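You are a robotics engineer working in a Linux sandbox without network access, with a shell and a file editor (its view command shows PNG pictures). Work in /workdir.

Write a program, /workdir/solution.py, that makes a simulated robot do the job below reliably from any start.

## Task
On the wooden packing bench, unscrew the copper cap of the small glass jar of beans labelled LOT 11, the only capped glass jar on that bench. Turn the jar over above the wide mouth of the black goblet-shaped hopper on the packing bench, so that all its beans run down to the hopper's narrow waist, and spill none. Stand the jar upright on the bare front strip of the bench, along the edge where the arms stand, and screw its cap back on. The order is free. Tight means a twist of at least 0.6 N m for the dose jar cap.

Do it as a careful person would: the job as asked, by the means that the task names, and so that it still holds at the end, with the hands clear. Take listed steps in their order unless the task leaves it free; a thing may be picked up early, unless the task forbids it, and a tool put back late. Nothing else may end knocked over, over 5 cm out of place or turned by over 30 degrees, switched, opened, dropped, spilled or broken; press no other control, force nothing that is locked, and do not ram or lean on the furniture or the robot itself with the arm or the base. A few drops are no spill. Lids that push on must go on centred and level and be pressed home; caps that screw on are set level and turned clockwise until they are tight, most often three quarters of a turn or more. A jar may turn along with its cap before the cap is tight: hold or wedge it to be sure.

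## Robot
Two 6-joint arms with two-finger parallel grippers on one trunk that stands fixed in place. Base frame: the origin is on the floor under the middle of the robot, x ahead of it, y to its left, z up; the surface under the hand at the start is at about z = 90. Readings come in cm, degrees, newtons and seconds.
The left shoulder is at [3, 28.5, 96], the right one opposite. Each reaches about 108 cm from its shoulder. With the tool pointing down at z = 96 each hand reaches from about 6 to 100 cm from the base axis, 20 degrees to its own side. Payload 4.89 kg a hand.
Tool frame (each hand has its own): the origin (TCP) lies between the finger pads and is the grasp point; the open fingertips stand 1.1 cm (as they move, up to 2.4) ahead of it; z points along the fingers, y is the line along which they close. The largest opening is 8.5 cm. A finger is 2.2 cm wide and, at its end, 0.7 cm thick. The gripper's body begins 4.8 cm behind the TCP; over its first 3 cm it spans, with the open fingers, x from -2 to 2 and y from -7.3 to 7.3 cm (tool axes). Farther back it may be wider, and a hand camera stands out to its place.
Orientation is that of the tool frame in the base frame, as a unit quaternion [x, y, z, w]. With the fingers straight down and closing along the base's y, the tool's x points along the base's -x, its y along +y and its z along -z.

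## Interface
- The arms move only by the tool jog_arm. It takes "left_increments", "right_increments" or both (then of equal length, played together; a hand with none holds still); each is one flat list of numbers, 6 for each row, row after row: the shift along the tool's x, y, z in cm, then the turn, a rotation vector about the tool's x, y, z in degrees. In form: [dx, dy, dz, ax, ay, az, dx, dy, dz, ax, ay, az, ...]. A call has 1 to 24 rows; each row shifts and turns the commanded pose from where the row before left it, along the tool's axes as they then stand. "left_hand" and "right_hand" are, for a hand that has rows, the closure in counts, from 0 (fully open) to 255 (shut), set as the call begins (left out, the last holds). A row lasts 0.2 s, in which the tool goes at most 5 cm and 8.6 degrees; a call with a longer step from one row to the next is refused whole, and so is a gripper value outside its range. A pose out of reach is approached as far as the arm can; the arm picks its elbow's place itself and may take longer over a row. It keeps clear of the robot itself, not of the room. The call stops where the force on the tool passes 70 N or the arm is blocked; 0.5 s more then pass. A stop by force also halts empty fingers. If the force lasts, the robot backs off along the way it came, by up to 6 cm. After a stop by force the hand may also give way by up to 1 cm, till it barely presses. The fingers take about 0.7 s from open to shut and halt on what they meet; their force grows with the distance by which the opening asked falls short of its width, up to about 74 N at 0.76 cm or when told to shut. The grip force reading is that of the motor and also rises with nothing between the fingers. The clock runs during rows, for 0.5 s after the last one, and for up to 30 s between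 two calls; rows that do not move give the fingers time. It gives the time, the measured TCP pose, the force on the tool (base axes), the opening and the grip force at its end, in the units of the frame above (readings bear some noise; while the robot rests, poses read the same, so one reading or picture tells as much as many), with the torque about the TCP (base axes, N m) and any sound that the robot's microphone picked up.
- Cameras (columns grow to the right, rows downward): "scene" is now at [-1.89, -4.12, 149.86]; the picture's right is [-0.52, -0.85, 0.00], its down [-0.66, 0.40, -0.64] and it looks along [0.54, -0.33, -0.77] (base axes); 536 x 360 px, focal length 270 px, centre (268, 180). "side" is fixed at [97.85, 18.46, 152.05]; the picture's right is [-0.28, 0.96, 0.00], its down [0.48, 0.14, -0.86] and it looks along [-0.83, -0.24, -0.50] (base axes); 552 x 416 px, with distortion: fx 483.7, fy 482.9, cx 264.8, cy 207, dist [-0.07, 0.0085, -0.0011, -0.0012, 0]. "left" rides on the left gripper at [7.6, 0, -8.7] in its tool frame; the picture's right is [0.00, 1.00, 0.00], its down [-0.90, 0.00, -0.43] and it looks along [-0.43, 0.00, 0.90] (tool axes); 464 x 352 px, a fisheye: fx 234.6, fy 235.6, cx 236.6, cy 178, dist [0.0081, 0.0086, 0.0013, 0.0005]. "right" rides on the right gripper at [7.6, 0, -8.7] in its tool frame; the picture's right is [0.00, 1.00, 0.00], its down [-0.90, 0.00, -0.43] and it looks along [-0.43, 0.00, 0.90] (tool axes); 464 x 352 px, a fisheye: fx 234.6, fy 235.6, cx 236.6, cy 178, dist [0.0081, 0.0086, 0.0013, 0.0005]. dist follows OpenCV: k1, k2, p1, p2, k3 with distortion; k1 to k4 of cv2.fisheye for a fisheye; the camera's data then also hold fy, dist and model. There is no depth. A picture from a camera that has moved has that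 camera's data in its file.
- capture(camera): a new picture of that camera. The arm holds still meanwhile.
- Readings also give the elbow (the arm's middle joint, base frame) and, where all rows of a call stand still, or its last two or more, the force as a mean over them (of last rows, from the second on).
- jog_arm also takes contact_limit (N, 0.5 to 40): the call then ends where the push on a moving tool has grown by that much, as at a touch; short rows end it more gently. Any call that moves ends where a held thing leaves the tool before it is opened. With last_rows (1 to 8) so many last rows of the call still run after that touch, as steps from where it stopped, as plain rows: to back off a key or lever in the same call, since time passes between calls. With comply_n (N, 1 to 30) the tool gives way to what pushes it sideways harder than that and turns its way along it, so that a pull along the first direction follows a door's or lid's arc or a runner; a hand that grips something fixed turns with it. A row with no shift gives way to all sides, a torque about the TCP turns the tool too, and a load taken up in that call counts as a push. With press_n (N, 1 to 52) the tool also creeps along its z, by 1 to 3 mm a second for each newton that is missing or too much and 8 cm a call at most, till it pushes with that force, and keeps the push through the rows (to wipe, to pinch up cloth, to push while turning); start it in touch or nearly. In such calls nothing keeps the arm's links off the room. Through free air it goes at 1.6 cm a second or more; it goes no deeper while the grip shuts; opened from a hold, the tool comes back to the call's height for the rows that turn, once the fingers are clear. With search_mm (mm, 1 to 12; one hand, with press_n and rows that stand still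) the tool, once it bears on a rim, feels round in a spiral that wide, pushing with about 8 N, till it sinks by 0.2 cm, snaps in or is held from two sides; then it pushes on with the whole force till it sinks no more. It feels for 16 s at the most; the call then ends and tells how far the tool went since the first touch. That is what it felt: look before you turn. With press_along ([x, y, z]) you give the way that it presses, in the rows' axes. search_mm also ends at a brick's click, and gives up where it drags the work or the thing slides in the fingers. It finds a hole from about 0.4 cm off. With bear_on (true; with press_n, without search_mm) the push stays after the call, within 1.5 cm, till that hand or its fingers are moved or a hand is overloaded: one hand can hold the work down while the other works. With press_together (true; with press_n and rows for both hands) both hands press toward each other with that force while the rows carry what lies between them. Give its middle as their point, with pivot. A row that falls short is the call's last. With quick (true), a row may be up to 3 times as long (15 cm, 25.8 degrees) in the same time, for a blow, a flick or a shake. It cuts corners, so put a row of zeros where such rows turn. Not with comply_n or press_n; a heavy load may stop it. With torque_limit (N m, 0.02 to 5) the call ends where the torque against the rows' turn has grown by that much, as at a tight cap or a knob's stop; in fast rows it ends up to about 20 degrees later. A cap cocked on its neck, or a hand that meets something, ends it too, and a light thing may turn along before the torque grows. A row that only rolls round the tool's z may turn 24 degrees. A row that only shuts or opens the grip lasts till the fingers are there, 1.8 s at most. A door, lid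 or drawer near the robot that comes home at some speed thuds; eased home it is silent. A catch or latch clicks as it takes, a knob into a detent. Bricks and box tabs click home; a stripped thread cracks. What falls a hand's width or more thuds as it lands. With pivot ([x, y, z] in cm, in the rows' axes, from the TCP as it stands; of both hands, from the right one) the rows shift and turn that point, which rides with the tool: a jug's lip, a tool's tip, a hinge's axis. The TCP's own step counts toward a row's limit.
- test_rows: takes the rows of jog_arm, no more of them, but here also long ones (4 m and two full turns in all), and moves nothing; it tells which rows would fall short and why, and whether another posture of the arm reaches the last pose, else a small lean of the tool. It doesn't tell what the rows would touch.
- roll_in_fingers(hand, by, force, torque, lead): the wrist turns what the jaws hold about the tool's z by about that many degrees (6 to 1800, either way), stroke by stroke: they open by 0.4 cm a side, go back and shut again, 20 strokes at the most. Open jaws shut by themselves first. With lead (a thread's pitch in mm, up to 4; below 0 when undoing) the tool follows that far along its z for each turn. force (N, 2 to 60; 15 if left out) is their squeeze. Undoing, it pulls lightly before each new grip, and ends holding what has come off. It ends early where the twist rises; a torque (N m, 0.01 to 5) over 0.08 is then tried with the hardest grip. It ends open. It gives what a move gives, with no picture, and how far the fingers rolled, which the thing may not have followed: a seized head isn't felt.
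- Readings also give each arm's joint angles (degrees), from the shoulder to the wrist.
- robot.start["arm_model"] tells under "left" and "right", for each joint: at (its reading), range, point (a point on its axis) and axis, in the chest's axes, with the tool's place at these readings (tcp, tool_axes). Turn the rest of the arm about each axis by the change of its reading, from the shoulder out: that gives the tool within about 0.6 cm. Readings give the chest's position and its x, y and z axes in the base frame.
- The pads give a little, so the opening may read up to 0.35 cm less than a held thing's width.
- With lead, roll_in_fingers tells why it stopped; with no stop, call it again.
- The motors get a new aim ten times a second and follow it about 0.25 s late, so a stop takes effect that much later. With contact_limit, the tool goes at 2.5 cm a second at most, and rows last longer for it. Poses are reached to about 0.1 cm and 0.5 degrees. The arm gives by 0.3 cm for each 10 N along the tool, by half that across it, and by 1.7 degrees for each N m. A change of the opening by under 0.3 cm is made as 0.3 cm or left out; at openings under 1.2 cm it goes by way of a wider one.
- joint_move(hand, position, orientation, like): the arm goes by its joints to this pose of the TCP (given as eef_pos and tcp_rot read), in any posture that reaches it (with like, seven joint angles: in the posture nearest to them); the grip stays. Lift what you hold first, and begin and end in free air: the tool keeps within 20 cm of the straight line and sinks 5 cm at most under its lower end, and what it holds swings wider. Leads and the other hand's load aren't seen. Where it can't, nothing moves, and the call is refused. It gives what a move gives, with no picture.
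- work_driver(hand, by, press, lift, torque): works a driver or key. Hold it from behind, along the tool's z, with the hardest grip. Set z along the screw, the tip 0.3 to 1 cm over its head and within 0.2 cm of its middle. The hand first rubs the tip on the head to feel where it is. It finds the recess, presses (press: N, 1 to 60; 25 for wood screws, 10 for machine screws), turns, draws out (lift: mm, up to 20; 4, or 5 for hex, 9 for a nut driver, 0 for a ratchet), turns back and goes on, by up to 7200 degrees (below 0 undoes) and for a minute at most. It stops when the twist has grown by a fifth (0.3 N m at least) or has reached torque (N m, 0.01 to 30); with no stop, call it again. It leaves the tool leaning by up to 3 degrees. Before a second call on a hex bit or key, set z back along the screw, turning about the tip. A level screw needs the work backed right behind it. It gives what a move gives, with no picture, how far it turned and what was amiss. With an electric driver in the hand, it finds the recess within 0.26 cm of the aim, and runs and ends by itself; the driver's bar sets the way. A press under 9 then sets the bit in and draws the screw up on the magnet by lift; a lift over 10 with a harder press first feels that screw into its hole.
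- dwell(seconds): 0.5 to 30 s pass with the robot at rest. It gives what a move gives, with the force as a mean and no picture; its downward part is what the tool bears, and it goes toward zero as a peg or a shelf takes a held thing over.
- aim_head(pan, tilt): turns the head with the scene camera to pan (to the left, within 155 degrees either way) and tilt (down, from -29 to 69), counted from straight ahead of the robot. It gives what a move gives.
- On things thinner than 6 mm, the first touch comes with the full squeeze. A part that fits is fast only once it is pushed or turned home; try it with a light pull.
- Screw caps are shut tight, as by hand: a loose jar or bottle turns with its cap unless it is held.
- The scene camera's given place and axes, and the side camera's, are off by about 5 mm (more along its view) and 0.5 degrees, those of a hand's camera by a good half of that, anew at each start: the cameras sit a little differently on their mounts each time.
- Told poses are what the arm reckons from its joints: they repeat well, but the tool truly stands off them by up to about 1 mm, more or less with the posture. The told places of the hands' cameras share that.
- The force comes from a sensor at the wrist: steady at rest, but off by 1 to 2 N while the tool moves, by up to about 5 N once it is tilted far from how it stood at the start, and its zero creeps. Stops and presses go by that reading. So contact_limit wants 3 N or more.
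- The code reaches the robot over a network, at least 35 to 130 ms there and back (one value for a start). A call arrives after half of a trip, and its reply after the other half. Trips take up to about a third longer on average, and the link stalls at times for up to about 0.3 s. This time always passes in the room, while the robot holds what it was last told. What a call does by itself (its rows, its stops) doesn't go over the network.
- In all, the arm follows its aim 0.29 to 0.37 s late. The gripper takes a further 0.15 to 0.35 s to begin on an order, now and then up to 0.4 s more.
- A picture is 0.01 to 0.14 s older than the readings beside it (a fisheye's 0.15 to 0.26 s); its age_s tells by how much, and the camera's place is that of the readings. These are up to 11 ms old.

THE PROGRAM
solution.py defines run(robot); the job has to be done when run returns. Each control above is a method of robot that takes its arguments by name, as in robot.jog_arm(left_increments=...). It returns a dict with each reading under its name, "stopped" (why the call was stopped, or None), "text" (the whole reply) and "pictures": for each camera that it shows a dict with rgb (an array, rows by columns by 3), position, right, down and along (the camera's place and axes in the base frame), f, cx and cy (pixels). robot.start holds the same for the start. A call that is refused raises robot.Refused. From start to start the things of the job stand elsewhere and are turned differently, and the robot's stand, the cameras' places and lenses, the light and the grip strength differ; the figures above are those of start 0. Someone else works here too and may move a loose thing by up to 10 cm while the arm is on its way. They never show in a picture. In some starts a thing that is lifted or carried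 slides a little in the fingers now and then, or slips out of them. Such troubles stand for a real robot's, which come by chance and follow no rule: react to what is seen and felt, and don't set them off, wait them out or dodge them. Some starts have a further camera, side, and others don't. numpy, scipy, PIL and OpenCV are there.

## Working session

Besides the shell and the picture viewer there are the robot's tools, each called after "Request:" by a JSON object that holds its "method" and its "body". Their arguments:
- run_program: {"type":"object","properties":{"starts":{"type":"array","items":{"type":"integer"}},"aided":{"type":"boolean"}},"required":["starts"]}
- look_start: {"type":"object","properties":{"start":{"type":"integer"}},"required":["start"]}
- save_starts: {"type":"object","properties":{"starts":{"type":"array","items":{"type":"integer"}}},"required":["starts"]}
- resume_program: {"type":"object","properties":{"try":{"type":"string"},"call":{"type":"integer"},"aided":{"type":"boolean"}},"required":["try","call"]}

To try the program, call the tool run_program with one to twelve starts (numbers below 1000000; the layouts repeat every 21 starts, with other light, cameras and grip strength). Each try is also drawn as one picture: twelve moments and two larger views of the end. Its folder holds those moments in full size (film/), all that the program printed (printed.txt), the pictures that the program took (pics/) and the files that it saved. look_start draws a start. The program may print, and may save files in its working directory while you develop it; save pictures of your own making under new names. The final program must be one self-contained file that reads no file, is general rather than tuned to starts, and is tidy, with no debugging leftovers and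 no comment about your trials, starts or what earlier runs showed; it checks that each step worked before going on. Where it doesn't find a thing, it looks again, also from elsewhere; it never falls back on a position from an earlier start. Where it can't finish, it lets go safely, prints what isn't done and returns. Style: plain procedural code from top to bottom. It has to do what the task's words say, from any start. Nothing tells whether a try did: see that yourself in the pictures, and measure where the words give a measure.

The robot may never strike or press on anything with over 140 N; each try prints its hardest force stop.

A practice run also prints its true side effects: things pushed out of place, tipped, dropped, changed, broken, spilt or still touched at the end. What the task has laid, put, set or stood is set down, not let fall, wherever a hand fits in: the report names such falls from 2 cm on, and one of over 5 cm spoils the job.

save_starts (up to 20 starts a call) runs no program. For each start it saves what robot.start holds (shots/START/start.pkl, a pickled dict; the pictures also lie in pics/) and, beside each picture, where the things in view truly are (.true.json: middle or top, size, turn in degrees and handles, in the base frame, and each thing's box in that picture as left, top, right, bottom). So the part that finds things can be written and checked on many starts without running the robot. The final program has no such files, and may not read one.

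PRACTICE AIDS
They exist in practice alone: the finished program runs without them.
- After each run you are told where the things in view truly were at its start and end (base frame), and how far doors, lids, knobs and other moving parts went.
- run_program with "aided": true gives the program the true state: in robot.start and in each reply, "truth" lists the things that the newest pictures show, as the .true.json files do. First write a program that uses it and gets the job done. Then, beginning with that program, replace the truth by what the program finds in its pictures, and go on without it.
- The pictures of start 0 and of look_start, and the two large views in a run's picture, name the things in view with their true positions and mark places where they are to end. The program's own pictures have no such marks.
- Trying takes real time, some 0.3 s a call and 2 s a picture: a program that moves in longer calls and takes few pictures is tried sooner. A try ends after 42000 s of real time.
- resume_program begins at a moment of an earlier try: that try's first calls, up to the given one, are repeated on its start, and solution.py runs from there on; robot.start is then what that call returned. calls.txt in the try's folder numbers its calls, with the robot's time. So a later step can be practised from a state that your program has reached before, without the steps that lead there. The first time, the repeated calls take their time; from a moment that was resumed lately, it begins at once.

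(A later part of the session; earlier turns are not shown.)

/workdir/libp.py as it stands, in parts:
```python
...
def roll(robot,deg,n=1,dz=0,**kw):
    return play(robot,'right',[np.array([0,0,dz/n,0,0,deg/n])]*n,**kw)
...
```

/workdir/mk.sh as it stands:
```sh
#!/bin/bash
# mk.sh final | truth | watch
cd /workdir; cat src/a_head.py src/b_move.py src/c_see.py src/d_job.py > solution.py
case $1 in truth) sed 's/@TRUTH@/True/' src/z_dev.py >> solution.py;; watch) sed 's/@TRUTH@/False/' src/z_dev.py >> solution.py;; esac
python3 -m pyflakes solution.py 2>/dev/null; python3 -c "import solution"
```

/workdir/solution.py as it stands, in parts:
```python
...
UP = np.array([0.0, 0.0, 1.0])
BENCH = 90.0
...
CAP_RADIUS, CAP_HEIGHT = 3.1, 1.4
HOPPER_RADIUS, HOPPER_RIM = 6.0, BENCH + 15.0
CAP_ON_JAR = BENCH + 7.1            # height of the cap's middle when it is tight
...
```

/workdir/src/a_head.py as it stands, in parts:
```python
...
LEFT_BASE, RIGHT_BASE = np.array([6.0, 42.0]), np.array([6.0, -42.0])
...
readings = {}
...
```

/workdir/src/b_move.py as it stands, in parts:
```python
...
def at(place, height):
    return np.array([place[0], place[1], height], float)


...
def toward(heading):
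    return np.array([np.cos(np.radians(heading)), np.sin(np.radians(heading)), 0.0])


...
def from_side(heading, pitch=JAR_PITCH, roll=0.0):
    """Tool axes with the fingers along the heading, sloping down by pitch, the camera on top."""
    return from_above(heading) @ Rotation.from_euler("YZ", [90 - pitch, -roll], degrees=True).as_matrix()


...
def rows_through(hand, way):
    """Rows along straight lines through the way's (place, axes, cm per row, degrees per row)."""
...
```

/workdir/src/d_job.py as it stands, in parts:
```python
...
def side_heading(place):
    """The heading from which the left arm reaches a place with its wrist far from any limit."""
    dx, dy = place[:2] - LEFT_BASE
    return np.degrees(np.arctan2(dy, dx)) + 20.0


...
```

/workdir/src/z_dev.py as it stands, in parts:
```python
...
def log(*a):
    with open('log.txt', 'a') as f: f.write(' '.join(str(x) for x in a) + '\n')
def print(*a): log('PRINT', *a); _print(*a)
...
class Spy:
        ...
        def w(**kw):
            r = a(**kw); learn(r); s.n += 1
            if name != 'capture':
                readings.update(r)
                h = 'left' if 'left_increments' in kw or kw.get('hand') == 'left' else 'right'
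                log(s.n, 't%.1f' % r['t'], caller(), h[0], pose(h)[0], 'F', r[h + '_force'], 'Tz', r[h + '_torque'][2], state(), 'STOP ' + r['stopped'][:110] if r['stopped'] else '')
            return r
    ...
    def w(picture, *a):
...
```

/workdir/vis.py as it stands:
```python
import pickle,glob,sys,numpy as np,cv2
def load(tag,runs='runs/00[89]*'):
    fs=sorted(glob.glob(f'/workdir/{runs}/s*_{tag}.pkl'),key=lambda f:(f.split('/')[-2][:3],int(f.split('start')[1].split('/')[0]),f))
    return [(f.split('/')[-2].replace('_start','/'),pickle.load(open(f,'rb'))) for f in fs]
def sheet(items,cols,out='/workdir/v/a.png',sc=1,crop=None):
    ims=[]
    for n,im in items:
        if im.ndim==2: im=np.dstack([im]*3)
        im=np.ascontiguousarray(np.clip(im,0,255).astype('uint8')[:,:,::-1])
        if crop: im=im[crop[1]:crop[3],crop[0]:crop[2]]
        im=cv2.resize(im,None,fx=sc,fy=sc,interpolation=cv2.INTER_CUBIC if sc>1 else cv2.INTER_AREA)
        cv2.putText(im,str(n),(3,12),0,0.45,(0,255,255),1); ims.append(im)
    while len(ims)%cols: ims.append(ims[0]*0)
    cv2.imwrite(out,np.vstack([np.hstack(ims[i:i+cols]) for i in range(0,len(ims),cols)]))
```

```bash
cd /workdir; cat > slides.py <<'E'
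import sys,re,glob,numpy as np
thr=float(sys.argv[2]) if len(sys.argv)>2 else 0.25
for f in sorted(glob.glob(sys.argv[1]+'*/log.txt')):
    prev={}; out=[]
    for l in open(f):
        if ('STOP' in l and 'as was asked' not in l and 'torque grew' not in l) or 'PRINT' in l or 'Error' in l or 'Unfinished:' in l: out.append('  '+(l.split(' F ')[0]+l[l.find('STOP'):] if 'STOP' in l else l).strip()[:200])
        if '| jar' not in l: continue
        parts=l.split('|'); tag=' '.join(parts[0].split()[:3])
        for i,n in ((1,'jar'),(2,'cap')):
            m=re.search(r'rel \[(.*?)\]',parts[i]); w=float(re.search(r' w([\d.]+)',parts[i]).group(1))
            c=np.array(eval(re.search(r'\[.*?\]',parts[i]).group(0)))
            v=np.array([float(x) for x in m.group(1).split()]) if m and w<6.4 else None
            if prev.get(n) is not None and v is not None and np.linalg.norm(v-prev[n])>thr: out.append('  %s: %s <- %s'%(tag,parts[i].split('STOP')[0],prev[n]))
            if n+'c' in prev and v is None and prev[n] is None and np.linalg.norm(c-prev[n+'c'])>1.5 and (n=='jar' or prev['jar'] is None): out.append('  MOVED %s %s <- %s'%(tag,parts[i],prev[n+'c']))
            prev[n]=v; prev[n+'c']=c
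        if len(parts)>3:
            h=parts[3].split(']')[0]
            if 'h' in prev and prev['h']!=h: out.append('  hopper moved '+tag+prev['h']+h)
            prev['h']=h
    out=[o for o in out if 'turned 26' not in o]
    if out: print(f); print('\n'.join(out))
E
python3 slides.py runs/014; cut -c1-250 runs/014_start13/log.txt | sed 's/| hop[^S]*//; s/; the commanded.*//; s/stopped in //' | tail -n 36; grep -A0 "^11[01] " runs/014_start[45]/log.txt | cut -c1-150
```

```text
runs/014_start11/log.txt
  55 t98.0 pour:  jar [34.2, -17.4, 111.2] y95.0 t41 rel [-0.6   0.05 -0.69] w5.08  <- [ 0.41 -0.03 -0.12]
runs/014_start12/log.txt
  58 t103.6 pour:  jar [44.0, -16.7, 114.0] y-146.0 t152 rel [ 0.56 -0.01 -0.25] w5.12  <- [ 0.3   0.02 -0.1 ]
runs/014_start13/log.txt
  58 t111.6 pour:  jar [42.2, -24.1, 113.3] y-151.0 t149 rel [ 0.71 -0.01 -0.25] w5.12  <- [ 0.35 -0.04 -0.08]
  62 t122.9 move<stand_jar:  jar [44.6, 8.1, 114.5] y87.0 t1 rel [ 0.31  0.04 -0.57] w5.12  <- [ 0.71  0.01 -0.25]
  87 t167.9 move<seat_cap:  cap [44.9, 8.0, 99.8] y152.0 t0 rel [-0.07 -0.02  0.83] w6.21  <- [-0.01  0.07  1.3 ]
runs/014_start14/log.txt
  54 t96.7 move<rise<pour:  jar [44.6, 8.0, 112.0] y87.0 t2 rel [-0.06  0.2  -0.32] w5.13  <- [ 0.35  0.1  -0.1 ]
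  55 t102.2 pour:  jar [38.4, -31.2, 111.0] y88.0 t36 rel [-1.08  0.14 -0.74] w5.09  <- [-0.06  0.2  -0.32]
  62 t122.2 pour:  jar [41.2, -29.1, 113.2] y66.0 t7 rel [-0.96  0.25 -0.69] w5.09  <- [-1.04 -0.2  -0.78]
runs/014_start16/log.txt
  63 t121.5 move<stand_jar:  jar [44.7, 8.0, 114.0] y87.0 t2 rel [-0.04  0.08 -0.3 ] w5.12  <- [ 0.38 -0.03 -0.04]
runs/014_start17/log.txt
  58 t109.6 pour:  jar [44.9, -11.6, 113.5] y-144.0 t148 rel [ 0.58 -0.04 -0.41] w5.11  <- [ 0.3  -0.08 -0.14]
runs/014_start4/log.txt
  <run_path>.Unfinished: the left hand cannot reach [30. 18. 95.]
runs/014_start5/log.txt
  <run_path>.Unfinished: the left hand cannot reach [34. 20. 95.]
  SEE 10 pick_cap find_cap None err None
80 t153.5 move<centre<pick_cap r [56.1   7.74 95.14] F [0.2, -0.1, 0.4] Tz 0.01  | jar [45.0, 8.0, 93.8] y86.0 t0 rel [ 0.38 -0.01 -0.14] w5.12 | cap [56.6, 8.0, 90.7] y54.0 t0 rel [ 0.54 -0.09  4.44] w8.48 
81 t155.6 feel<centre<pick_cap r [56.2   7.74 91.99] F [0.5, 0.4, 0.1] Tz 0.01  | jar [45.0, 8.0, 93.8] y86.0 t0 rel [ 0.37 -0.01 -0.15] w5.12 | cap [56.6, 8.0, 90.7] y54.0 t0 rel [ 0.46 -0.11  1.29] w8.48 
82 t157.9 grip<centre<pick_cap r [56.18  7.73 92.01] F [0.5, 0.3, 0.4] Tz 0.02  | jar [45.0, 8.0, 93.8] y86.0 t0 rel [ 0.37 -0.01 -0.15] w5.12 | cap [56.6, 7.9, 90.7] y54.0 t0 rel [ 0.45 -0.02  1.31] w6.24 
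83 t159.4 grip<centre<pick_cap r [56.19  7.73 92.02] F [0.4, 0.4, 0.1] Tz 0.02  | jar [45.0, 8.0, 93.8] y86.0 t0 rel [ 0.37 -0.01 -0.15] w5.12 | cap [56.6, 7.9, 90.7] y54.0 t0 rel [ 0.44 -0.03  1.32] w8.00 
84 t160.9 twist<centre<pick_cap r [56.21  7.76 92.04] F [0.9, 0.2, -0.1] Tz 0.0  | jar [45.0, 8.0, 93.8] y86.0 t0 rel [ 0.37 -0.01 -0.15] w5.12 | cap [56.6, 7.9, 90.7] y54.0 t0 rel [-0.01 -0.41  1.34] w8.00 
85 t163.2 grip<centre<pick_cap r [56.22  7.78 92.04] F [0.3, 0.6, 3.0] Tz -0.01  | jar [45.0, 8.0, 93.8] y86.0 t0 rel [ 0.37 -0.01 -0.15] w5.12 | cap [56.2, 7.7, 90.7] y54.0 t0 rel [0.06 0.05 1.34] w6.21 
86 t164.9 move<rise<seat_cap r [ 56.16   7.72 100.6 ] F [1.0, -0.2, -1.6] Tz -0.01  | jar [45.0, 8.0, 93.8] y86.0 t0 rel [ 0.37 -0.01 -0.15] w5.12 | cap [56.1, 7.7, 99.3] y54.0 t0 rel [-0.01  0.07  1.3 ] w6.21 
87 t167.9 move<seat_cap r [ 44.97   8.01 100.63] F [0.5, 0.1, -0.1] Tz 0.0  | jar [45.0, 8.0, 93.8] y86.0 t0 rel [ 0.37 -0.01 -0.15] w5.12 | cap [44.9, 8.0, 99.8] y152.0 t0 rel [-0.07 -0.02  0.83] w6.21 
88 t171.4 feel<seat_cap r [44.96  7.99 98.25] F [-2.3, 2.5, -2.1] Tz -0.03  | jar [44.9, 8.0, 93.8] y86.0 t0 rel [ 0.33  0.02 -0.21] w5.12 | cap [44.9, 8.0, 97.4] y153.0 t0 rel [-0.05 -0.03  0.85] w6.21 STOP row 14 (rig
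89 t173.1 grip<seat_cap r [44.97  7.98 98.25] F [0.4, 0.2, -0.4] Tz 0.0  | jar [45.0, 8.0, 93.8] y86.0 t0 rel [ 0.38 -0.01 -0.14] w5.12 | cap [45.0, 8.0, 97.4] y153.0 t0 rel [ 0.03 -0.    0.85] w7.52 
90 t173.9 move<seat_cap r [44.99  8.02 98.82] F [0.2, 0.2, -0.7] Tz -0.01  | jar [45.0, 8.0, 93.8] y86.0 t0 rel [ 0.38 -0.01 -0.14] w5.12 | cap [45.0, 8.0, 97.4] y153.0 t0 rel [-0.    0.03  1.42] w7.52 
91 t176.2 grip<seat_cap r [45.01  8.02 98.86] F [0.2, -1.1, -0.2] Tz -0.02  | jar [45.0, 8.0, 93.8] y86.0 t0 rel [ 0.37  0.01 -0.15] w5.12 | cap [45.0, 8.0, 97.4] y153.0 t0 rel [-0.01  0.01  1.46] w6.21 
92 t177.4 feel<seat_cap r [45.01  8.01 98.85] F [0.5, -0.8, 0.4] Tz 0.0  | jar [45.0, 8.0, 93.8] y86.0 t0 rel [ 0.37  0.   -0.14] w5.12 | cap [45.0, 8.0, 97.4] y153.0 t0 rel [-0.01  0.01  1.45] w6.21 STOP row 3 (right h
93 t181.1 twist<screw_tight r [45.01  8.   98.76] F [0.8, -1.1, 2.2] Tz 0.05  | jar [45.0, 8.0, 93.8] y86.0 t0 rel [ 0.38  0.01 -0.15] w5.12 | cap [45.0, 8.0, 97.3] y62.0 t0 rel [-0.01  0.01  1.46] w6.21 
94 t182.2 grip<screw_tight r [44.99  8.01 98.66] F [0.6, -0.4, -0.2] Tz 0.0  | jar [45.0, 8.0, 93.8] y86.0 t0 rel [ 0.37 -0.01 -0.15] w5.12 | cap [45.0, 8.0, 97.3] y63.0 t0 rel [ 0.01 -0.    1.36] w7.52 
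95 t185.3 move<screw_tight r [45.04  8.01 98.71] F [0.0, -0.2, -0.3] Tz -0.01  | jar [45.0, 8.0, 93.8] y86.0 t0 rel [ 0.37 -0.01 -0.15] w5.12 | cap [45.0, 8.0, 97.3] y63.0 t0 rel [-0.04 -0.01  1.41] w7.52 
96 t187.4 grip<screw_tight r [45.05  8.01 98.74] F [0.0, -0.1, -0.3] Tz -0.01  | jar [45.0, 8.0, 93.8] y86.0 t0 rel [ 0.37 -0.01 -0.15] w5.12 | cap [45.0, 8.0, 97.3] y63.0 t0 rel [-0.04 -0.01  1.44] w6.24 
97 t191.1 twist<screw_tight r [45.04  7.96 98.64] F [-0.5, -1.0, 2.3] Tz 0.05  | jar [45.0, 8.0, 93.8] y86.0 t0 rel [ 0.38  0.01 -0.16] w5.12 | cap [45.0, 8.0, 97.2] y-27.0 t0 rel [-0.05  0.01  1.44] w6.24 
98 t192.3 grip<screw_tight r [45.1   8.05 98.52] F [0.2, -0.1, 0.3] Tz -0.02  | jar [45.0, 8.0, 93.8] y86.0 t0 rel [ 0.37 -0.01 -0.15] w5.12 | cap [45.0, 8.0, 97.2] y-27.0 t0 rel [0.01 0.11 1.32] w7.52 
99 t195.4 move<screw_tight r [45.08  8.04 98.56] F [0.9, 0.0, -0.9] Tz 0.0  | jar [45.0, 8.0, 93.8] y86.0 t0 rel [ 0.37 -0.01 -0.15] w5.12 | cap [45.0, 8.0, 97.2] y-27.0 t0 rel [-0.09  0.    1.36] w7.52 
100 t197.7 grip<screw_tight r [45.07  8.02 98.62] F [0.8, 0.3, -1.1] Tz -0.01  | jar [45.0, 8.0, 93.8] y86.0 t0 rel [ 0.37 -0.01 -0.15] w5.12 | cap [45.0, 8.0, 97.2] y-27.0 t0 rel [-0.07 -0.01  1.42] w6.21 
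101 t201.0 twist<screw_tight r [45.05  7.99 98.55] F [1.3, 0.6, 0.4] Tz -0.51  | jar [45.0, 8.0, 93.8] y87.0 t0 rel [ 0.39  0.03 -0.14] w5.12 | cap [45.0, 8.0, 97.1] y-98.0 t0 rel [-0.04  0.02  1.45] w6.21 STOP row 14 (
102 t202.0 twist<screw_tight r [45.04  7.97 98.55] F [0.1, -1.0, -0.3] Tz 0.51  | jar [45.0, 8.0, 93.8] y85.0 t0 rel [ 0.38 -0.   -0.14] w5.12 | cap [45.0, 8.0, 97.1] y-100.0 t0 rel [-0.05  0.    1.45] w6.21 
103 t203.1 twist<screw_tight r [45.03  7.96 98.55] F [0.1, -0.7, -1.2] Tz 0.67  | jar [44.9, 8.0, 93.8] y85.0 t0 rel [ 0.36  0.02 -0.22] w5.12 | cap [45.0, 8.0, 97.1] y-104.0 t0 rel [-0.05 -0.01  1.45] w6.21 
104 t204.2 twist<screw_tight r [45.02  7.95 98.54] F [0.1, -0.8, -0.4] Tz 0.78  | jar [44.9, 8.0, 93.8] y84.0 t0 rel [ 0.35  0.02 -0.22] w5.12 | cap [44.9, 8.0, 97.1] y-107.0 t0 rel [-0.11  0.06  1.44] w6.21 
105 t205.3 twist<screw_tight r [45.03  7.98 98.54] F [-0.8, -3.0, 0.8] Tz 0.98  | jar [45.0, 8.0, 93.8] y84.0 t0 rel [ 0.38 -0.   -0.14] w5.12 | cap [45.0, 8.0, 97.1] y-111.0 t0 rel [-0.04  0.01  1.44] w6.21 
106 t206.3 twist<screw_tight r [45.    7.94 98.54] F [-0.8, -1.3, -0.4] Tz 1.13  | jar [44.9, 8.0, 93.8] y84.0 t0 rel [ 0.37  0.01 -0.19] w5.12 | cap [44.9, 8.0, 97.1] y-115.0 t0 rel [-0.1   0.05  1.44] w6.21 
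PRINT turned 267.579896433067
107 t208.0 grip r [45.06  8.03 98.54] F [0.6, -0.5, -0.2] Tz 0.0  | jar [45.0, 8.0, 93.8] y86.0 t0 rel [ 0.4   0.02 -0.13] w5.12 | cap [45.0, 8.0, 97.1] y-113.0 t0 rel [0.   0.06 1.44] w7.52 
108 t209.9 move<rise<park_right r [ 45.02   7.92 121.99] F [0.6, 0.3, -1.0] Tz -0.02  | jar [45.0, 8.0, 93.8] y86.0 t0 rel [ 0.4   0.01 -0.12] w5.12 | cap [45.0, 8.0, 97.1] y-113.0 t0 w7.52 
109 t213.4 move<park_right r [ 35.94 -51.88 122.  ] F [0.8, 1.1, -0.2] Tz 0.0  | jar [45.0, 8.0, 93.8] y86.0 t0 rel [ 0.4   0.02 -0.12] w5.12 | cap [45.0, 8.0, 97.1] y-113.0 t0 w8.51 
110 t214.9 grip l [45.01  8.01 93.39] F [0.0, 0.7, -2.1] Tz -0.09  | jar [45.0, 8.0, 93.7] y86.0 t0 rel [ 0.3   0.01 -0.09] w8.48 | cap [45.0, 8.0, 97.1] y-113.0 t0 w8.51 
111 t216.2 move l [39.71 10.19 95.12] F [0.2, 1.0, -2.3] Tz -0.14  | jar [45.0, 8.0, 93.7] y86.0 t0 rel [0.27 0.07 5.89] w8.48 | cap [45.0, 8.0, 97.1] y-113.0 t0 w8.51 
  SEE 11 run cap_sits_right True err None
113 t218.3 move<rise l [ 39.74  10.17 114.03] F [0.3, 0.9, -2.5] Tz -0.14  | jar [45.0, 8.0, 93.7] y86.0 t0 w8.48 | cap [45.0, 8.0, 97.1] y-113.0 t0 w8.51 
runs/014_start4/log.txt:110 t204.0 grip l [34.93 15.37 93.39] F [1.6, -0.3, 1.6] Tz 0.01  | jar [35.0, 15.4, 93.7] y85.0 t0 rel [ 0.31 -0.05 -0.04] w8
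runs/014_start4/log.txt:111 t204.8 move l [34.93 15.37 93.39] F [1.7, -0.2, 1.4] Tz -0.01  | jar [35.0, 15.4, 93.7] y85.0 t0 rel [ 0.31 -0.05 -0.04] w
--
runs/014_start5/log.txt:110 t213.7 grip l [39.87 18.18 93.43] F [0.7, -0.2, 0.5] Tz 0.06  | jar [39.9, 18.1, 93.7] y92.0 t0 rel [ 0.27  0.07 -0.03] w8
runs/014_start5/log.txt:111 t214.8 move l [36.56 19.08 94.41] F [1.2, -0.1, 0.3] Tz 0.02  | jar [39.9, 18.1, 93.7] y92.0 t0 rel [0.36 0.05 3.53] w8.47
```

```bash
cd /workdir; cat src/a_head.py src/b_move.py > solution.py; cat >> solution.py <<'E'
def run(robot):
    readings.update(robot.start)
    f=open('log.txt','w')
    def probe(p,hd,pitch):
        R=from_side(hd,pitch)
        rows=rows_through('left',[(np.array([45,10,112.]),from_side(hd,pitch),50,60),(at(p,112) ,R,50,60),(p,R,50,60)])
        r=robot.test_rows(left_increments=np.ravel(rows).tolist())
        return r['text']
    f.write(probe(np.array([30,18,95.]),-22,17)+'\n')
    f.write(probe(np.array([45,10,95.]),-22,17)+'\n')
    for spot in ([35,15.5],[35,18],[40,18],[43,15]):
      for off in (0,10,20,30,40):
        hd=np.degrees(np.arctan2(spot[1]-42,spot[0]-6))+off
        s=''
        for back in (0,2,4,6,8,10):
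            t=probe(at(spot,93.4)-back*from_side(hd)[:,2],hd,17)
            s+=' %d:%s'%(back,'ok' if 'short' not in t.split('\n')[0] or t==OK else 'NO') if False else ''
            f.write(f'{spot} {off} {back} {t[:200]!r}\n')
E
```

```text
(no output)
```

Request:
{"method": "resume_program", "body": {"try": "014_start4", "call": 8}}

```text
start 4: the program ran to its end; ended at 18 s after 122 calls; force stops 0; side effects: none; picture: runs/015_start4/film.png
truly, at the start (base frame, cm): single dose jar middle [43.0, 10.0, 93.7], turned 90.0 degrees; spare hopper middle [43.8, -3.5, 97.5], turned 163.0 degrees; bench edge top [37.5, 5.0, 90.0], turned -90.0 degrees; dose jar cap middle [43.0, 10.0, 97.1], turned 90.0 degrees; dosing cup middle [61.0, 15.0, 93.3], turned -90.0 degrees; probe thermometer middle [54.9, 34.3, 90.9], turned -100.0 degrees; roasted bean jar middle [71.0, 25.0, 95.0], turned -90.0 degrees; cup of grounds middle [67.0, 38.0, 93.3], turned -90.0 degrees; caddy tin middle [69.0, 3.0, 96.0], turned -90.0 degrees
truly, at the end (base frame, cm): single dose jar middle [43.0, 10.0, 93.7], turned 90.0 degrees; spare hopper middle [43.8, -3.5, 97.5], turned 163.0 degrees; bench edge top [37.5, 5.0, 90.0], turned -90.0 degrees; dose jar cap middle [43.0, 10.0, 97.1], turned 90.0 degrees; dosing cup middle [61.0, 15.0, 93.3], turned -90.0 degrees; index card middle [58.0, -9.0, 90.1], turned -87.0 degrees; probe thermometer middle [54.9, 34.3, 90.9], turned -100.0 degrees; caddy tin middle [69.0, 3.0, 96.0], turned -90.0 degrees; passed stamp middle [55.0, -32.5, 93.5], turned -90.0 degrees; roasted bean jar middle [71.0, 25.0, 95.0], turned -90.0 degrees; sample pouch middle [62.0, -63.0, 90.6]; decaf stamp middle [55.0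, -25.0, 93.5], turned -90.0 degrees; cup of grounds middle [67.0, 38.0, 93.3], turned -90.0 degrees
```

```bash
cd /workdir; head -c 1500 runs/015_start4/log.txt; echo; python3 - <<'E'
import re,collections
D=collections.defaultdict(list); T=collections.Counter()
for l in open('/workdir/runs/015_start4/log.txt'):
    m=re.match(r'(\[.*?\]) (\d+) (\d+) (.*)',l)
    if m:
        t=re.sub(r'[\d.]+','#',m[4]); T[t]+=1
        D[m[1],m[2]].append(m[3]+':'+str(list(T).index(t)))
for k,v in D.items(): print(k,v)
for i,t in enumerate(T): print(i,t)
E
```

```text
left hand would fall short: row 3 (row 3: the arm would meet the robot's body; short by 5.6 cm and 0.0 degrees; no clear posture reaches the last pose from here; it does with the tool turned by [4.0, -2.0, 14.0] degrees about the base axes)
every row is in reach
[35, 15.5] 0 0 "left hand would fall short: row 3 (row 3: the arm would meet the robot's body; short by 4.5 cm and 0.0 degrees; no clear posture reaches the last pose from here; it does with the tool turned by [-3.0,"
[35, 15.5] 0 2 "left hand would fall short: row 3 (row 3: the arm would meet the robot's body; short by 7.7 cm and 0.0 degrees; no clear posture reaches the last pose from here; it does with the tool turned by [5.0, "
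[35, 15.5] 0 4 "left hand would fall short: row 2, 3 (row 2: the arm can't take that pose from this posture; short by 1.4 cm and 0.0 degrees; no clear posture reaches the last pose from here; it does with the tool tu"
[35, 15.5] 0 6 'left hand would fall short: row 2, 3 (row 2: joint 4 at its end (1 is at the shoulder); short by 3.0 cm and 0.0 degrees; no clear posture reaches the last pose from here; it does with the tool turned '
[35, 15.5] 0 8 "left hand would fall short: row 2, 3 (row 2: the arm can't take that pose from this posture; short by 5.3 cm and 0.0 degrees; no clear posture reaches the last pose from here; it does with the tool tu"
[35, 15.5] 0 10 "left hand would fall short: row 2, 3 (row 2: the arm can't take that pose from this posture; short by 7.0 cm and 0.0 degrees; no c
('[35, 15.5]', '0') ['0:0', '2:1', '4:2', '6:3', '8:2', '10:2']
('[35, 15.5]', '10') ['0:1', '2:1', '4:1', '6:2', '8:2', '10:2']
('[35, 15.5]', '20') ['0:4', '2:1', '4:1', '6:1', '8:1', '10:1']
('[35, 15.5]', '30') ['0:4', '2:4', '4:4', '6:4', '8:4', '10:4']
('[35, 15.5]', '40') ['0:4', '2:4', '4:4', '6:4', '8:4', '10:4']
('[35, 18]', '0') ['0:1', '2:2', '4:2', '6:2', '8:2', '10:2']
('[35, 18]', '10') ['0:1', '2:1', '4:2', '6:2', '8:2', '10:2']
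('[35, 18]', '20') ['0:1', '2:1', '4:1', '6:1', '8:1', '10:2']
('[35, 18]', '30') ['0:4', '2:4', '4:4', '6:4', '8:4', '10:4']
('[35, 18]', '40') ['0:4', '2:4', '4:4', '6:4', '8:4', '10:4']
('[40, 18]', '0') ['0:4', '2:0', '4:1', '6:2', '8:2', '10:2']
('[40, 18]', '10') ['0:4', '2:1', '4:1', '6:1', '8:2', '10:2']
('[40, 18]', '20') ['0:4', '2:4', '4:4', '6:1', '8:1', '10:1']
('[40, 18]', '30') ['0:4', '2:4', '4:4', '6:4', '8:4', '10:4']
('[40, 18]', '40') ['0:4', '2:4', '4:4', '6:4', '8:4', '10:4']
('[43, 15]', '0') ['0:4', '2:4', '4:4', '6:1', '8:1', '10:2']
('[43, 15]', '10') ['0:4', '2:4', '4:4', '6:1', '8:1', '10:1']
('[43, 15]', '20') ['0:4', '2:4', '4:4', '6:4', '8:4', '10:4']
('[43, 15]', '30') ['0:4', '2:4', '4:4', '6:4', '8:4', '10:4']
('[43, 15]', '40') ['0:4', '2:4', '4:4', '6:4', '8:4', '10:4']
0 "left hand would fall short: row # (row #: the arm would meet the robot's body; short by # cm and # degrees; no clear posture reaches the last pose from here; it does with the tool turned by [-#,"
1 "left hand would fall short: row # (row #: the arm would meet the robot's body; short by # cm and # degrees; no clear posture reaches the last pose from here; it does with the tool turned by [#, "
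2 "left hand would fall short: row #, # (row #: the arm can't take that pose from this posture; short by # cm and # degrees; no clear posture reaches the last pose from here; it does with the tool tu"
3 'left hand would fall short: row #, # (row #: joint # at its end (# is at the shoulder); short by # cm and # degrees; no clear posture reaches the last pose from here; it does with the tool turned '
4 'every row is in reach'
```

```bash
cd /workdir; cat src/a_head.py src/b_move.py > solution.py; cat >> solution.py <<'E'
def run(robot):
    readings.update(robot.start)
    f=open('log.txt','w')
    def probe(p,hd,pitch):
        R=from_side(hd,pitch)
        rows=rows_through('left',[(np.array([45,10,112.]),from_side(hd,pitch),50,60),(at(p,112) ,R,50,60),(p,R,50,60)])
        return 'every row' in robot.test_rows(left_increments=np.ravel(rows).tolist())['text']
    for y in (26,22,18,14,8,2,-4):
      s='%3d '%y
      for x in (31,35,39,43,48,58):
        spot=[x,y]
        hd=np.degrees(np.arctan2(y-42,x-6))+np.interp(np.hypot(x-6,y-42),[35,50],[42,20])
        s+=' | %d:%4.0f '%(x,hd)+''.join('+' if probe(at(spot,93.4)-back*from_side(hd)[:,2],hd,17) else '-' for back in (0,8))+('+' if probe(at(spot,110)-10*toward(hd),hd,35) else '-')
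      f.write(s+'\n')
E
```

```text
(no output)
```

Request:
{"method": "resume_program", "body": {"try": "014_start4", "call": 8}}

```text
start 4: the program ran to its end; ended at 18 s after 126 calls; force stops 0; side effects: none; picture: runs/016_start4/film.png
truly, at the start (base frame, cm): single dose jar middle [43.0, 10.0, 93.7], turned 90.0 degrees; spare hopper middle [43.8, -3.5, 97.5], turned 163.0 degrees; bench edge top [37.5, 5.0, 90.0], turned -90.0 degrees; dose jar cap middle [43.0, 10.0, 97.1], turned 90.0 degrees; dosing cup middle [61.0, 15.0, 93.3], turned -90.0 degrees; probe thermometer middle [54.9, 34.3, 90.9], turned -100.0 degrees; roasted bean jar middle [71.0, 25.0, 95.0], turned -90.0 degrees; cup of grounds middle [67.0, 38.0, 93.3], turned -90.0 degrees; caddy tin middle [69.0, 3.0, 96.0], turned -90.0 degrees
truly, at the end (base frame, cm): single dose jar middle [43.0, 10.0, 93.7], turned 90.0 degrees; spare hopper middle [43.8, -3.5, 97.5], turned 163.0 degrees; bench edge top [37.5, 5.0, 90.0], turned -90.0 degrees; dose jar cap middle [43.0, 10.0, 97.1], turned 90.0 degrees; dosing cup middle [61.0, 15.0, 93.3], turned -90.0 degrees; index card middle [58.0, -9.0, 90.1], turned -87.0 degrees; probe thermometer middle [54.9, 34.3, 90.9], turned -100.0 degrees; caddy tin middle [69.0, 3.0, 96.0], turned -90.0 degrees; passed stamp middle [55.0, -32.5, 93.5], turned -90.0 degrees; roasted bean jar middle [71.0, 25.0, 95.0], turned -90.0 degrees; sample pouch middle [62.0, -63.0, 90.6]; decaf stamp middle [55.0, -25.0, 93.5], turned -90.0 degrees; cup of grounds middle [67.0, 38.0, 93.3], turned -90.0 degrees
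```

```bash
cd /workdir; cat runs/016_start4/log.txt
```

```text
 26  | 31:   9 +++ | 35:  13 +++ | 39:  14 +++ | 43:  11 +++ | 48:   7 +++ | 58:   3 +++
 22  | 31:   3 +++ | 35:   7 +++ | 39:   6 +++ | 43:   3 +++ | 48:  -0 +++ | 58:  -1 +++
 18  | 31:  -2 +++ | 35:  -1 +++ | 39:  -3 +++ | 43:  -4 +++ | 48:  -7 +++ | 58:  -5 +++
 14  | 31: -10 +++ | 35: -10 +++ | 39: -10 +++ | 43: -12 +++ | 48: -14 +++ | 58:  -8 +++
  8  | 31: -22 +++ | 35: -22 +++ | 39: -22 +++ | 43: -23 +++ | 48: -19 +++ | 58: -13 +++
  2  | 31: -34 +++ | 35: -33 +++ | 39: -30 +++ | 43: -27 +++ | 48: -24 +++ | 58: -18 +++
 -4  | 31: -41 +++ | 35: -38 +++ | 39: -34 +++ | 43: -31 +++ | 48: -28 +++ | 58: -21 +++
```

```bash
cd /workdir; python3 - <<'E'
p='src/d_job.py'; s=open(p).read()
s=s.replace('''    """The heading from which the left arm reaches a place with its wrist far from any limit."""
    dx, dy = place[:2] - LEFT_BASE
    return np.degrees(np.arctan2(dy, dx)) + 20.0
''','''    """The heading from which the left arm reaches a place with its wrist clear of its shoulder."""
    dx, dy = place[:2] - LEFT_BASE
    return np.degrees(np.arctan2(dy, dx)) + np.interp(np.hypot(dx, dy), [35, 50], [42, 20])
''')
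open(p,'w').write(s)
E
ls runs/014_start13; python3 -c "
from vis import *
it=[]
for t in ('04_take_jar_find_capped_jar','pick_cap_find_cap','pour_find_hopper','run_cap_sits_right'):
    import glob
    fs=sorted(glob.glob('runs/014*/s*'+t+'.pkl'))
    it+=[(f[5:17],pickle.load(open(f,'rb'))['pic']['rgb']) for f in (fs[1],fs[3],fs[5])]
sheet(it,3)
"
```

```text
calls.txt
film
film.png
log.txt
pics
printed.txt
s01_survey_find_edge.pkl
s02_survey_find_hopper.pkl
s03_survey_find_capped_jar.pkl
s04_take_jar_find_capped_jar.pkl
s05_take_jar_find_capped_jar.pkl
s06_run_find_cap.pkl
s07_run_beans_left.pkl
s08_pour_find_hopper.pkl
s09_run_beans_left.pkl
s10_pick_cap_find_cap.pkl
s11_run_cap_sits_right.pkl
solution.py
```

View /workdir/v/a.png

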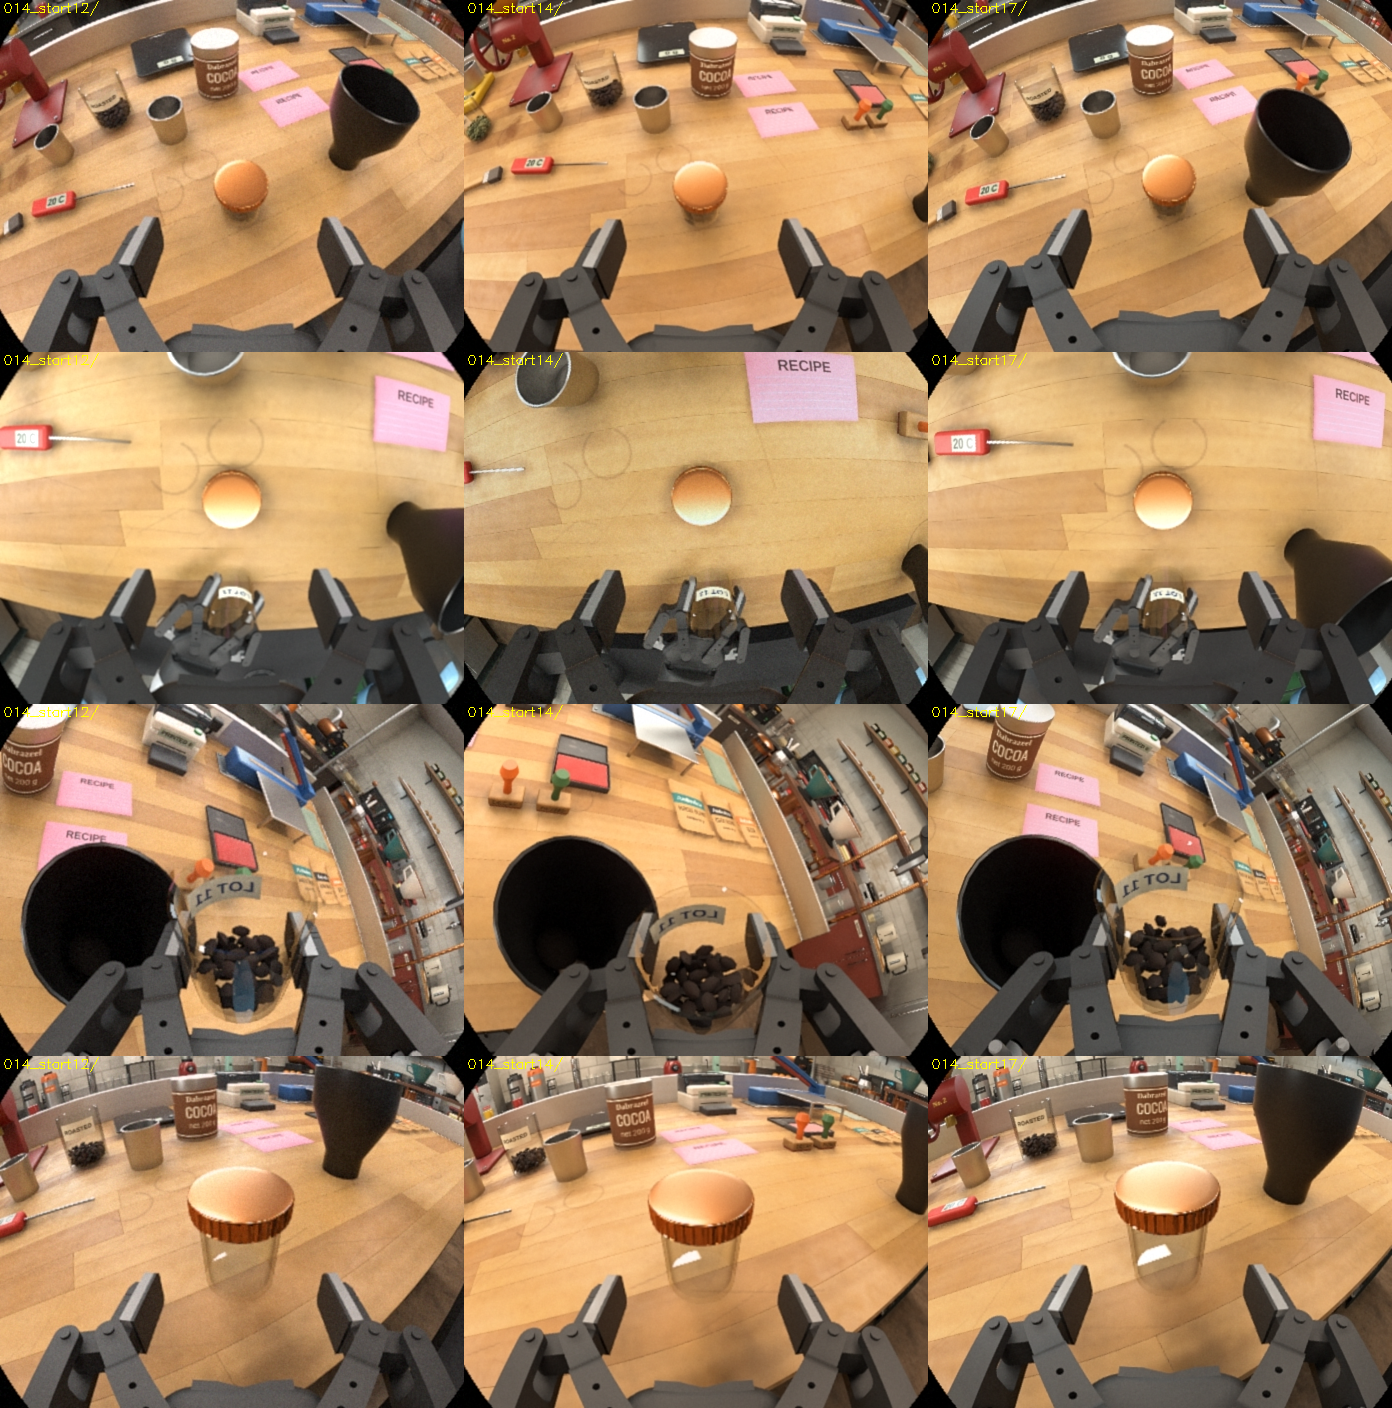

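```bash
cd /workdir; cat > src/c_see.py <<'E'
# ---------------------------------------------------------------- seeing

ANGLES = np.linspace(0, 2 * np.pi, 48, endpoint=False)
RING = np.column_stack([np.cos(ANGLES), np.sin(ANGLES), np.zeros_like(ANGLES)])


def look(robot, hand):
    return robot.capture(camera=hand)["pictures"][hand]


def project(picture, points):
    """Pixels of base frame points in a hand camera's fisheye picture."""
    ray = points - np.array(picture["position"])
    x, y, z = (ray @ picture[axis] for axis in ("right", "down", "along"))
    off_axis = np.hypot(x, y) + 1e-9
    angle = np.arctan2(off_axis, z)
    scale = angle * np.polyval([*picture["dist"][::-1], 1.0], angle ** 2) / off_axis
    return np.stack([picture["cx"] + picture["f"] * scale * x, picture["cy"] + picture["fy"] * scale * y], -1)


def in_view(picture, pixels):
    """Which pixels lie in the picture and are not covered by the camera's own hand."""
    height, width = picture["rgb"].shape[:2]
    u, v = pixels[..., 0], pixels[..., 1]
    aside, below = np.abs(u - picture["cx"]), v - picture["cy"]
    inside = (u > 2) & (u < width - 3) & (v > 2) & (v < height - 3) & (np.hypot(aside, below) < 255)
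    return inside & ((below < 30) | ((aside < 70) & (below < 135)) | ((aside > 125) & (below < 70)))


def sample(image, pixels):
    u, v = np.moveaxis(np.rint(pixels).astype(int), -1, 0)
    return image[np.clip(v, 0, image.shape[0] - 1), np.clip(u, 0, image.shape[1] - 1)]


def share(picture, image, points, weights=1.0):
    """The mean of an image over the visible ones of each row of points; too few of them count as zero."""
    pixels = project(picture, points)
    weights = np.broadcast_to(weights, pixels.shape[:-1])
    seen = weights * in_view(picture, pixels)
    return (sample(image, pixels) * seen).sum(-1) / np.maximum(seen.sum(-1), 0.5 * weights.sum(-1) + 1e-9)


def tones(picture, blur):
    """Brightness, redness and yellowness as logarithms, counted from those of the bench's wood."""
    red, green, blue = cv2.split(np.log(cv2.GaussianBlur(picture["rgb"].astype(np.float32), (0, 0), blur) + 15))
    image = cv2.merge([(red + green + blue) / 3, red - green, green - blue])
    warm = image[(image[..., 1] > 0.08) & (image[..., 2] > 0.15) & (image[..., 0] > np.median(image[..., 0]))]
    return image - np.median(warm, axis=0) if len(warm) else image


def slopes(picture, blur):
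    image = tones(picture, blur) * np.float32([1.0, 2.5, 1.2]) * blur
    return cv2.Sobel(image, -1, 1, 0, scale=0.125), cv2.Sobel(image, -1, 0, 1, scale=0.125)


def ring(centres, radius, height=0.0):
    return centres[:, None] + radius * RING + height * UP


def near_side(picture, points):
    """Which points of rings lie on the side of an upright wall that faces the camera."""
    return ((np.array(picture["position"]) - points) * RING).sum(-1) > 0


def outline(picture, slope, points, weights=1.0, faint=0.03):
    """How much of each ring of points runs along edges in the picture, from 0 to 1."""
    pixels = project(picture, points)
    run = np.roll(pixels, 1, axis=1) - np.roll(pixels, -1, axis=1)
    run /= np.linalg.norm(run, axis=-1, keepdims=True) + 1e-9
    du, dv = sample(slope[0], pixels), sample(slope[1], pixels)
    across = np.linalg.norm(du * run[..., 1:] - dv * run[..., :1], axis=-1)
    along = np.linalg.norm(du * run[..., :1] + dv * run[..., 1:], axis=-1)
    edge = np.maximum(across - along, 0)
    weights = np.broadcast_to(weights, edge.shape)
    seen = weights * in_view(picture, pixels)
    return (edge / (edge + faint) * seen).sum(-1) / np.maximum(seen.sum(-1), 0.5 * weights.sum(-1) + 1e-9)


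def grid(middle, reach, step):
    x, y = (np.arange(-round(r / step), round(r / step) + 1) * step for r in reach)
    return middle + np.stack(np.meshgrid(x, y, 0.0), -1).reshape(-1, 3)


def best_place(picture, rate, guess, reach, least):
    """The place within reach of the guess that rate likes best, or None if it rates under least."""
    pixel = np.linalg.norm(guess - picture["position"]) / picture["f"]
    for blur, step in ((2.0, 3 * pixel), (1.2, 0.7 * pixel)):
        places = grid(guess, reach, step)
        ratings = rate(places, slopes(picture, blur))
        guess, reach = places[ratings.argmax()], [2 * step, 2 * step]
    best_place.last = ratings.max(), guess
    return guess if ratings.max() >= least else None


def darkness(picture):
    return np.clip((-tones(picture, 1.0)[..., 0] - 0.6) / 0.5, 0, 1)


def find_edge(picture):
    """The x of the bench's front edge: where the dark floor gives way to light wood."""
    xs, ys = np.arange(10.0, 60.0, 0.25), np.arange(-45.0, 20.0, 2.0)
    pixels = project(picture, np.stack(np.meshgrid(xs, ys, BENCH, indexing="ij"), -1)[:, :, 0])
    light, seen = sample(tones(picture, 1.0)[..., 0], pixels), in_view(picture, pixels)
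    rises = ((light[6:] - light[:-6] > 0.4) & (light[6:] > -0.5) & seen[6:] & seen[:-6]).mean(axis=1)
    best_place.last = rises.max(), 0
    if rises.max() < 0.35:
        return None
    return float(np.median(xs[3:-3][rises > 0.7 * rises.max()]))


def find_hopper(picture, guess, reach):
    """The middle of a round rim of the hopper's size and height that is black all over inside."""
    black = np.clip((-tones(picture, 1.0)[..., 0] - 1.0) / 0.5, 0, 1)

    def rate(places, slope):
        inside = share(picture, black, np.hstack([ring(places, r) for r in (2.5, HOPPER_RADIUS - 0.8)]))
        outside = share(picture, 1 - black, ring(places, HOPPER_RADIUS + 0.8))
        return outline(picture, slope, ring(places, HOPPER_RADIUS), faint=0.1) * inside ** 2 * outside ** 0.5

    return best_place(picture, rate, at(guess, HOPPER_RIM), reach, 0.3)


def find_cap(picture, guess, reach):
    """The middle of a disc of the cap's size, at the guess's height, whose side is copper."""
    tone = tones(picture, 0.8)
    copper = np.clip(np.minimum(tone[..., 1] - 0.05, tone[..., 2] + 0.05) / 0.1, 0, 1)

    def rate(places, slope):
        top, foot = ring(places, CAP_RADIUS - 0.08, CAP_HEIGHT / 2), ring(places, CAP_RADIUS, -CAP_HEIGHT / 2)
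        near = near_side(picture, ring(places, 0))
        edges = (2 * outline(picture, slope, top) + outline(picture, slope, foot, near)) / 3
        band = share(picture, copper, ring(places, CAP_RADIUS - 0.2, 0.2), near)
        around = share(picture, copper, np.where(near[..., None], foot, top) + 0.8 * RING)
        return edges * band * (1 - around)

    return best_place(picture, rate, guess, reach, 0.3)


def find_capped_jar(picture, guess, reach):
    return find_cap(picture, at(guess, CAP_ON_JAR), reach)


def find_open_jar(picture, guess, reach): return None
def beans_left(picture, place): return False
def cap_sits_right(picture, place): return True


E
./mk.sh final; cat > ev.py <<'E'
import glob,pickle,numpy as np,sys,time,json
import solution as s
np.set_printoptions(precision=2,suppress=True,linewidth=200)
def C(d,n): return np.array(d['K'][n]['centre'])
def edge(d): return d['K']['bench edge']['top'][0]-11.5
def files(pats):
    return [f for p in pats for f in sorted(glob.glob(p)) if '009_start17' not in f]
def test(title,pats,call,true,decoy=None):
    E=[];S=[];D=[];t=time.time();fs=files(pats)
    for f in fs:
        d=pickle.load(open(f,'rb')); call(d); sc,g=s.best_place.last; e=(g-true(d))[:2]; E.append(e);S.append(sc)
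        if np.linalg.norm(e)>1.0: print('   BAD',f,e,round(sc,2))
        if decoy:
            D.append(decoy(d))
    E=np.array(E);S=np.array(S)
    print(title,len(fs),'err mean',E.mean(0),'sd',E.std(0),'max %.2f'%np.linalg.norm(E,axis=1).max(),'score',np.sort(S)[:3],'..%.2f'%S.max(),'decoy',np.sort(D)[-3:] if D else '','%.1fs'%((time.time()-t)/len(fs)))
def decoy_of(call,true,r):
    def f(d):
        old=s.best_place
        def bp(picture,rate,guess,reach,least):
            def rate2(places,slope): return rate(places,slope)*(np.linalg.norm((places-true(d))[:,:2],axis=1)>r)
            s.best_place=old
            return old(picture,rate2,guess,reach,least)
        s.best_place=bp; call(d); s.best_place=old
        return old.last[0]
    return f
cap=lambda d:C(d,'dose jar cap'); hop=lambda d:C(d,'spare hopper'); jar=lambda d:C(d,'single dose jar')
R='runs/01[3-9]*/'; O='runs/00[89]*/'
if __name__=='__main__':
  W=sys.argv[1]
  if 'e' in W:
    r=[]
    for f in files([R+'s*find_edge.pkl',O+'s*survey_right.pkl']):
        d=pickle.load(open(f,'rb')); r.append((s.find_edge(d['pic'])-edge(d),s.best_place.last[0]))
    print('edge',np.array(r).T)
  if 'h' in W:
    c=lambda d:s.find_hopper(d['pic'],[edge(d)+18,-10],[16,45])
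    test('hopper survey',[R+'s*survey_find_hopper.pkl',O+'s*survey_right.pkl'],c,hop,decoy_of(c,hop,5))
    c=lambda d:s.find_hopper(d['pic'],hop(d)+[.5,.7,0],[3,3])
    test('hopper 45',[R+'s*pour_find_hopper.pkl',O+'s*roll45_left.pkl'],c,hop,decoy_of(c,hop,2.5))
  if 'c' in W:
    c=lambda d:s.find_capped_jar(d['pic'],[edge(d)+16,10],[20,25])
    test('cap survey',[R+'s*survey_find_capped_jar.pkl',O+'s*survey_left.pkl'],c,cap,decoy_of(c,cap,3))
    c=lambda d:s.find_capped_jar(d['pic'],cap(d)+[.5,.7,0],[13,13])
    test('cap lookout',[R+'s04_take_jar_find_capped_jar.pkl',O+'s*flip_left.pkl'],c,cap,decoy_of(c,cap,3))
    c=lambda d:s.find_capped_jar(d['pic'],cap(d)+[.5,.7,0],[3,3])
    test('cap pre',[R+'s05_take_jar_find_capped_jar.pkl',O+'s*pre_left.pkl'],c,cap,decoy_of(c,cap,2))
    c=lambda d:s.find_cap(d['pic'],s.at(cap(d)+[.5,.7,0],90.7),[13,13])
    test('cap bench',[R+'s*_find_cap.pkl'],c,cap,decoy_of(c,cap,3))
E
python3 ev.py ehc
```

```text
edge [[-0.88 -0.75 -0.5  -0.62 -1.   -0.88 -1.12 -0.12 -0.25 -0.75 -0.5  -1.   -1.12 -0.75 -1.   -0.88 -0.62 -1.25 -1.38 -1.12 -0.75 -1.   -0.88 -1.12 -0.88 -0.12 -0.88 -1.38 -1.12 -1.12 -1.25 -1.12]
 [ 0.85  1.    0.79  1.    1.    0.85  1.    1.    1.    1.    0.79  1.    1.    1.    1.    1.    0.85  1.    1.    1.    0.94  1.    1.    1.    1.    1.    1.    1.    1.    1.    1.    1.  ]]
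   BAD runs/013_start5/s02_survey_find_hopper.pkl [ 0.47 -0.91] 0.56
   BAD runs/014_start5/s02_survey_find_hopper.pkl [ 0.47 -0.91] 0.56
   BAD runs/008_start5/s01_survey_right.pkl [ 0.24 -1.13] 0.49
hopper survey 32 err mean [ 0.05 -0.37] sd [0.27 0.27] max 1.15 score [0.49 0.55 0.55] ..0.77 decoy [0.05 0.05 0.06] 0.6s
   BAD runs/008_start4/s14_roll45_left.pkl [-0.71  0.7 ] 0.33
hopper 45 32 err mean [-0.25  0.16] sd [0.3  0.31] max 1.00 score [0.33 0.33 0.33] ..0.55 decoy [0.15 0.15 0.2 ] 0.1s
   BAD runs/008_start5/s02_survey_left.pkl [-0.76 -0.77] 0.79
cap survey 32 err mean [-0.21 -0.22] sd [0.34 0.33] max 1.08 score [0.61 0.61 0.63] ..0.86 decoy [0.43 0.44 0.45] 0.5s
cap lookout 32 err mean [-0.11  0.24] sd [0.28 0.25] max 0.79 score [0.63 0.65 0.66] ..0.77 decoy [0.08 0.08 0.08] 0.3s
cap pre 32 err mean [-0.08  0.15] sd [0.33 0.23] max 0.75 score [0.63 0.63 0.64] ..0.78 decoy [0.13 0.14 0.17] 0.1s
cap bench 22 err mean [0.02 0.15] sd [0.19 0.17] max 0.46 score [0.68 0.68 0.7 ] ..0.79 decoy [0.06 0.07 0.07] 0.4s
```

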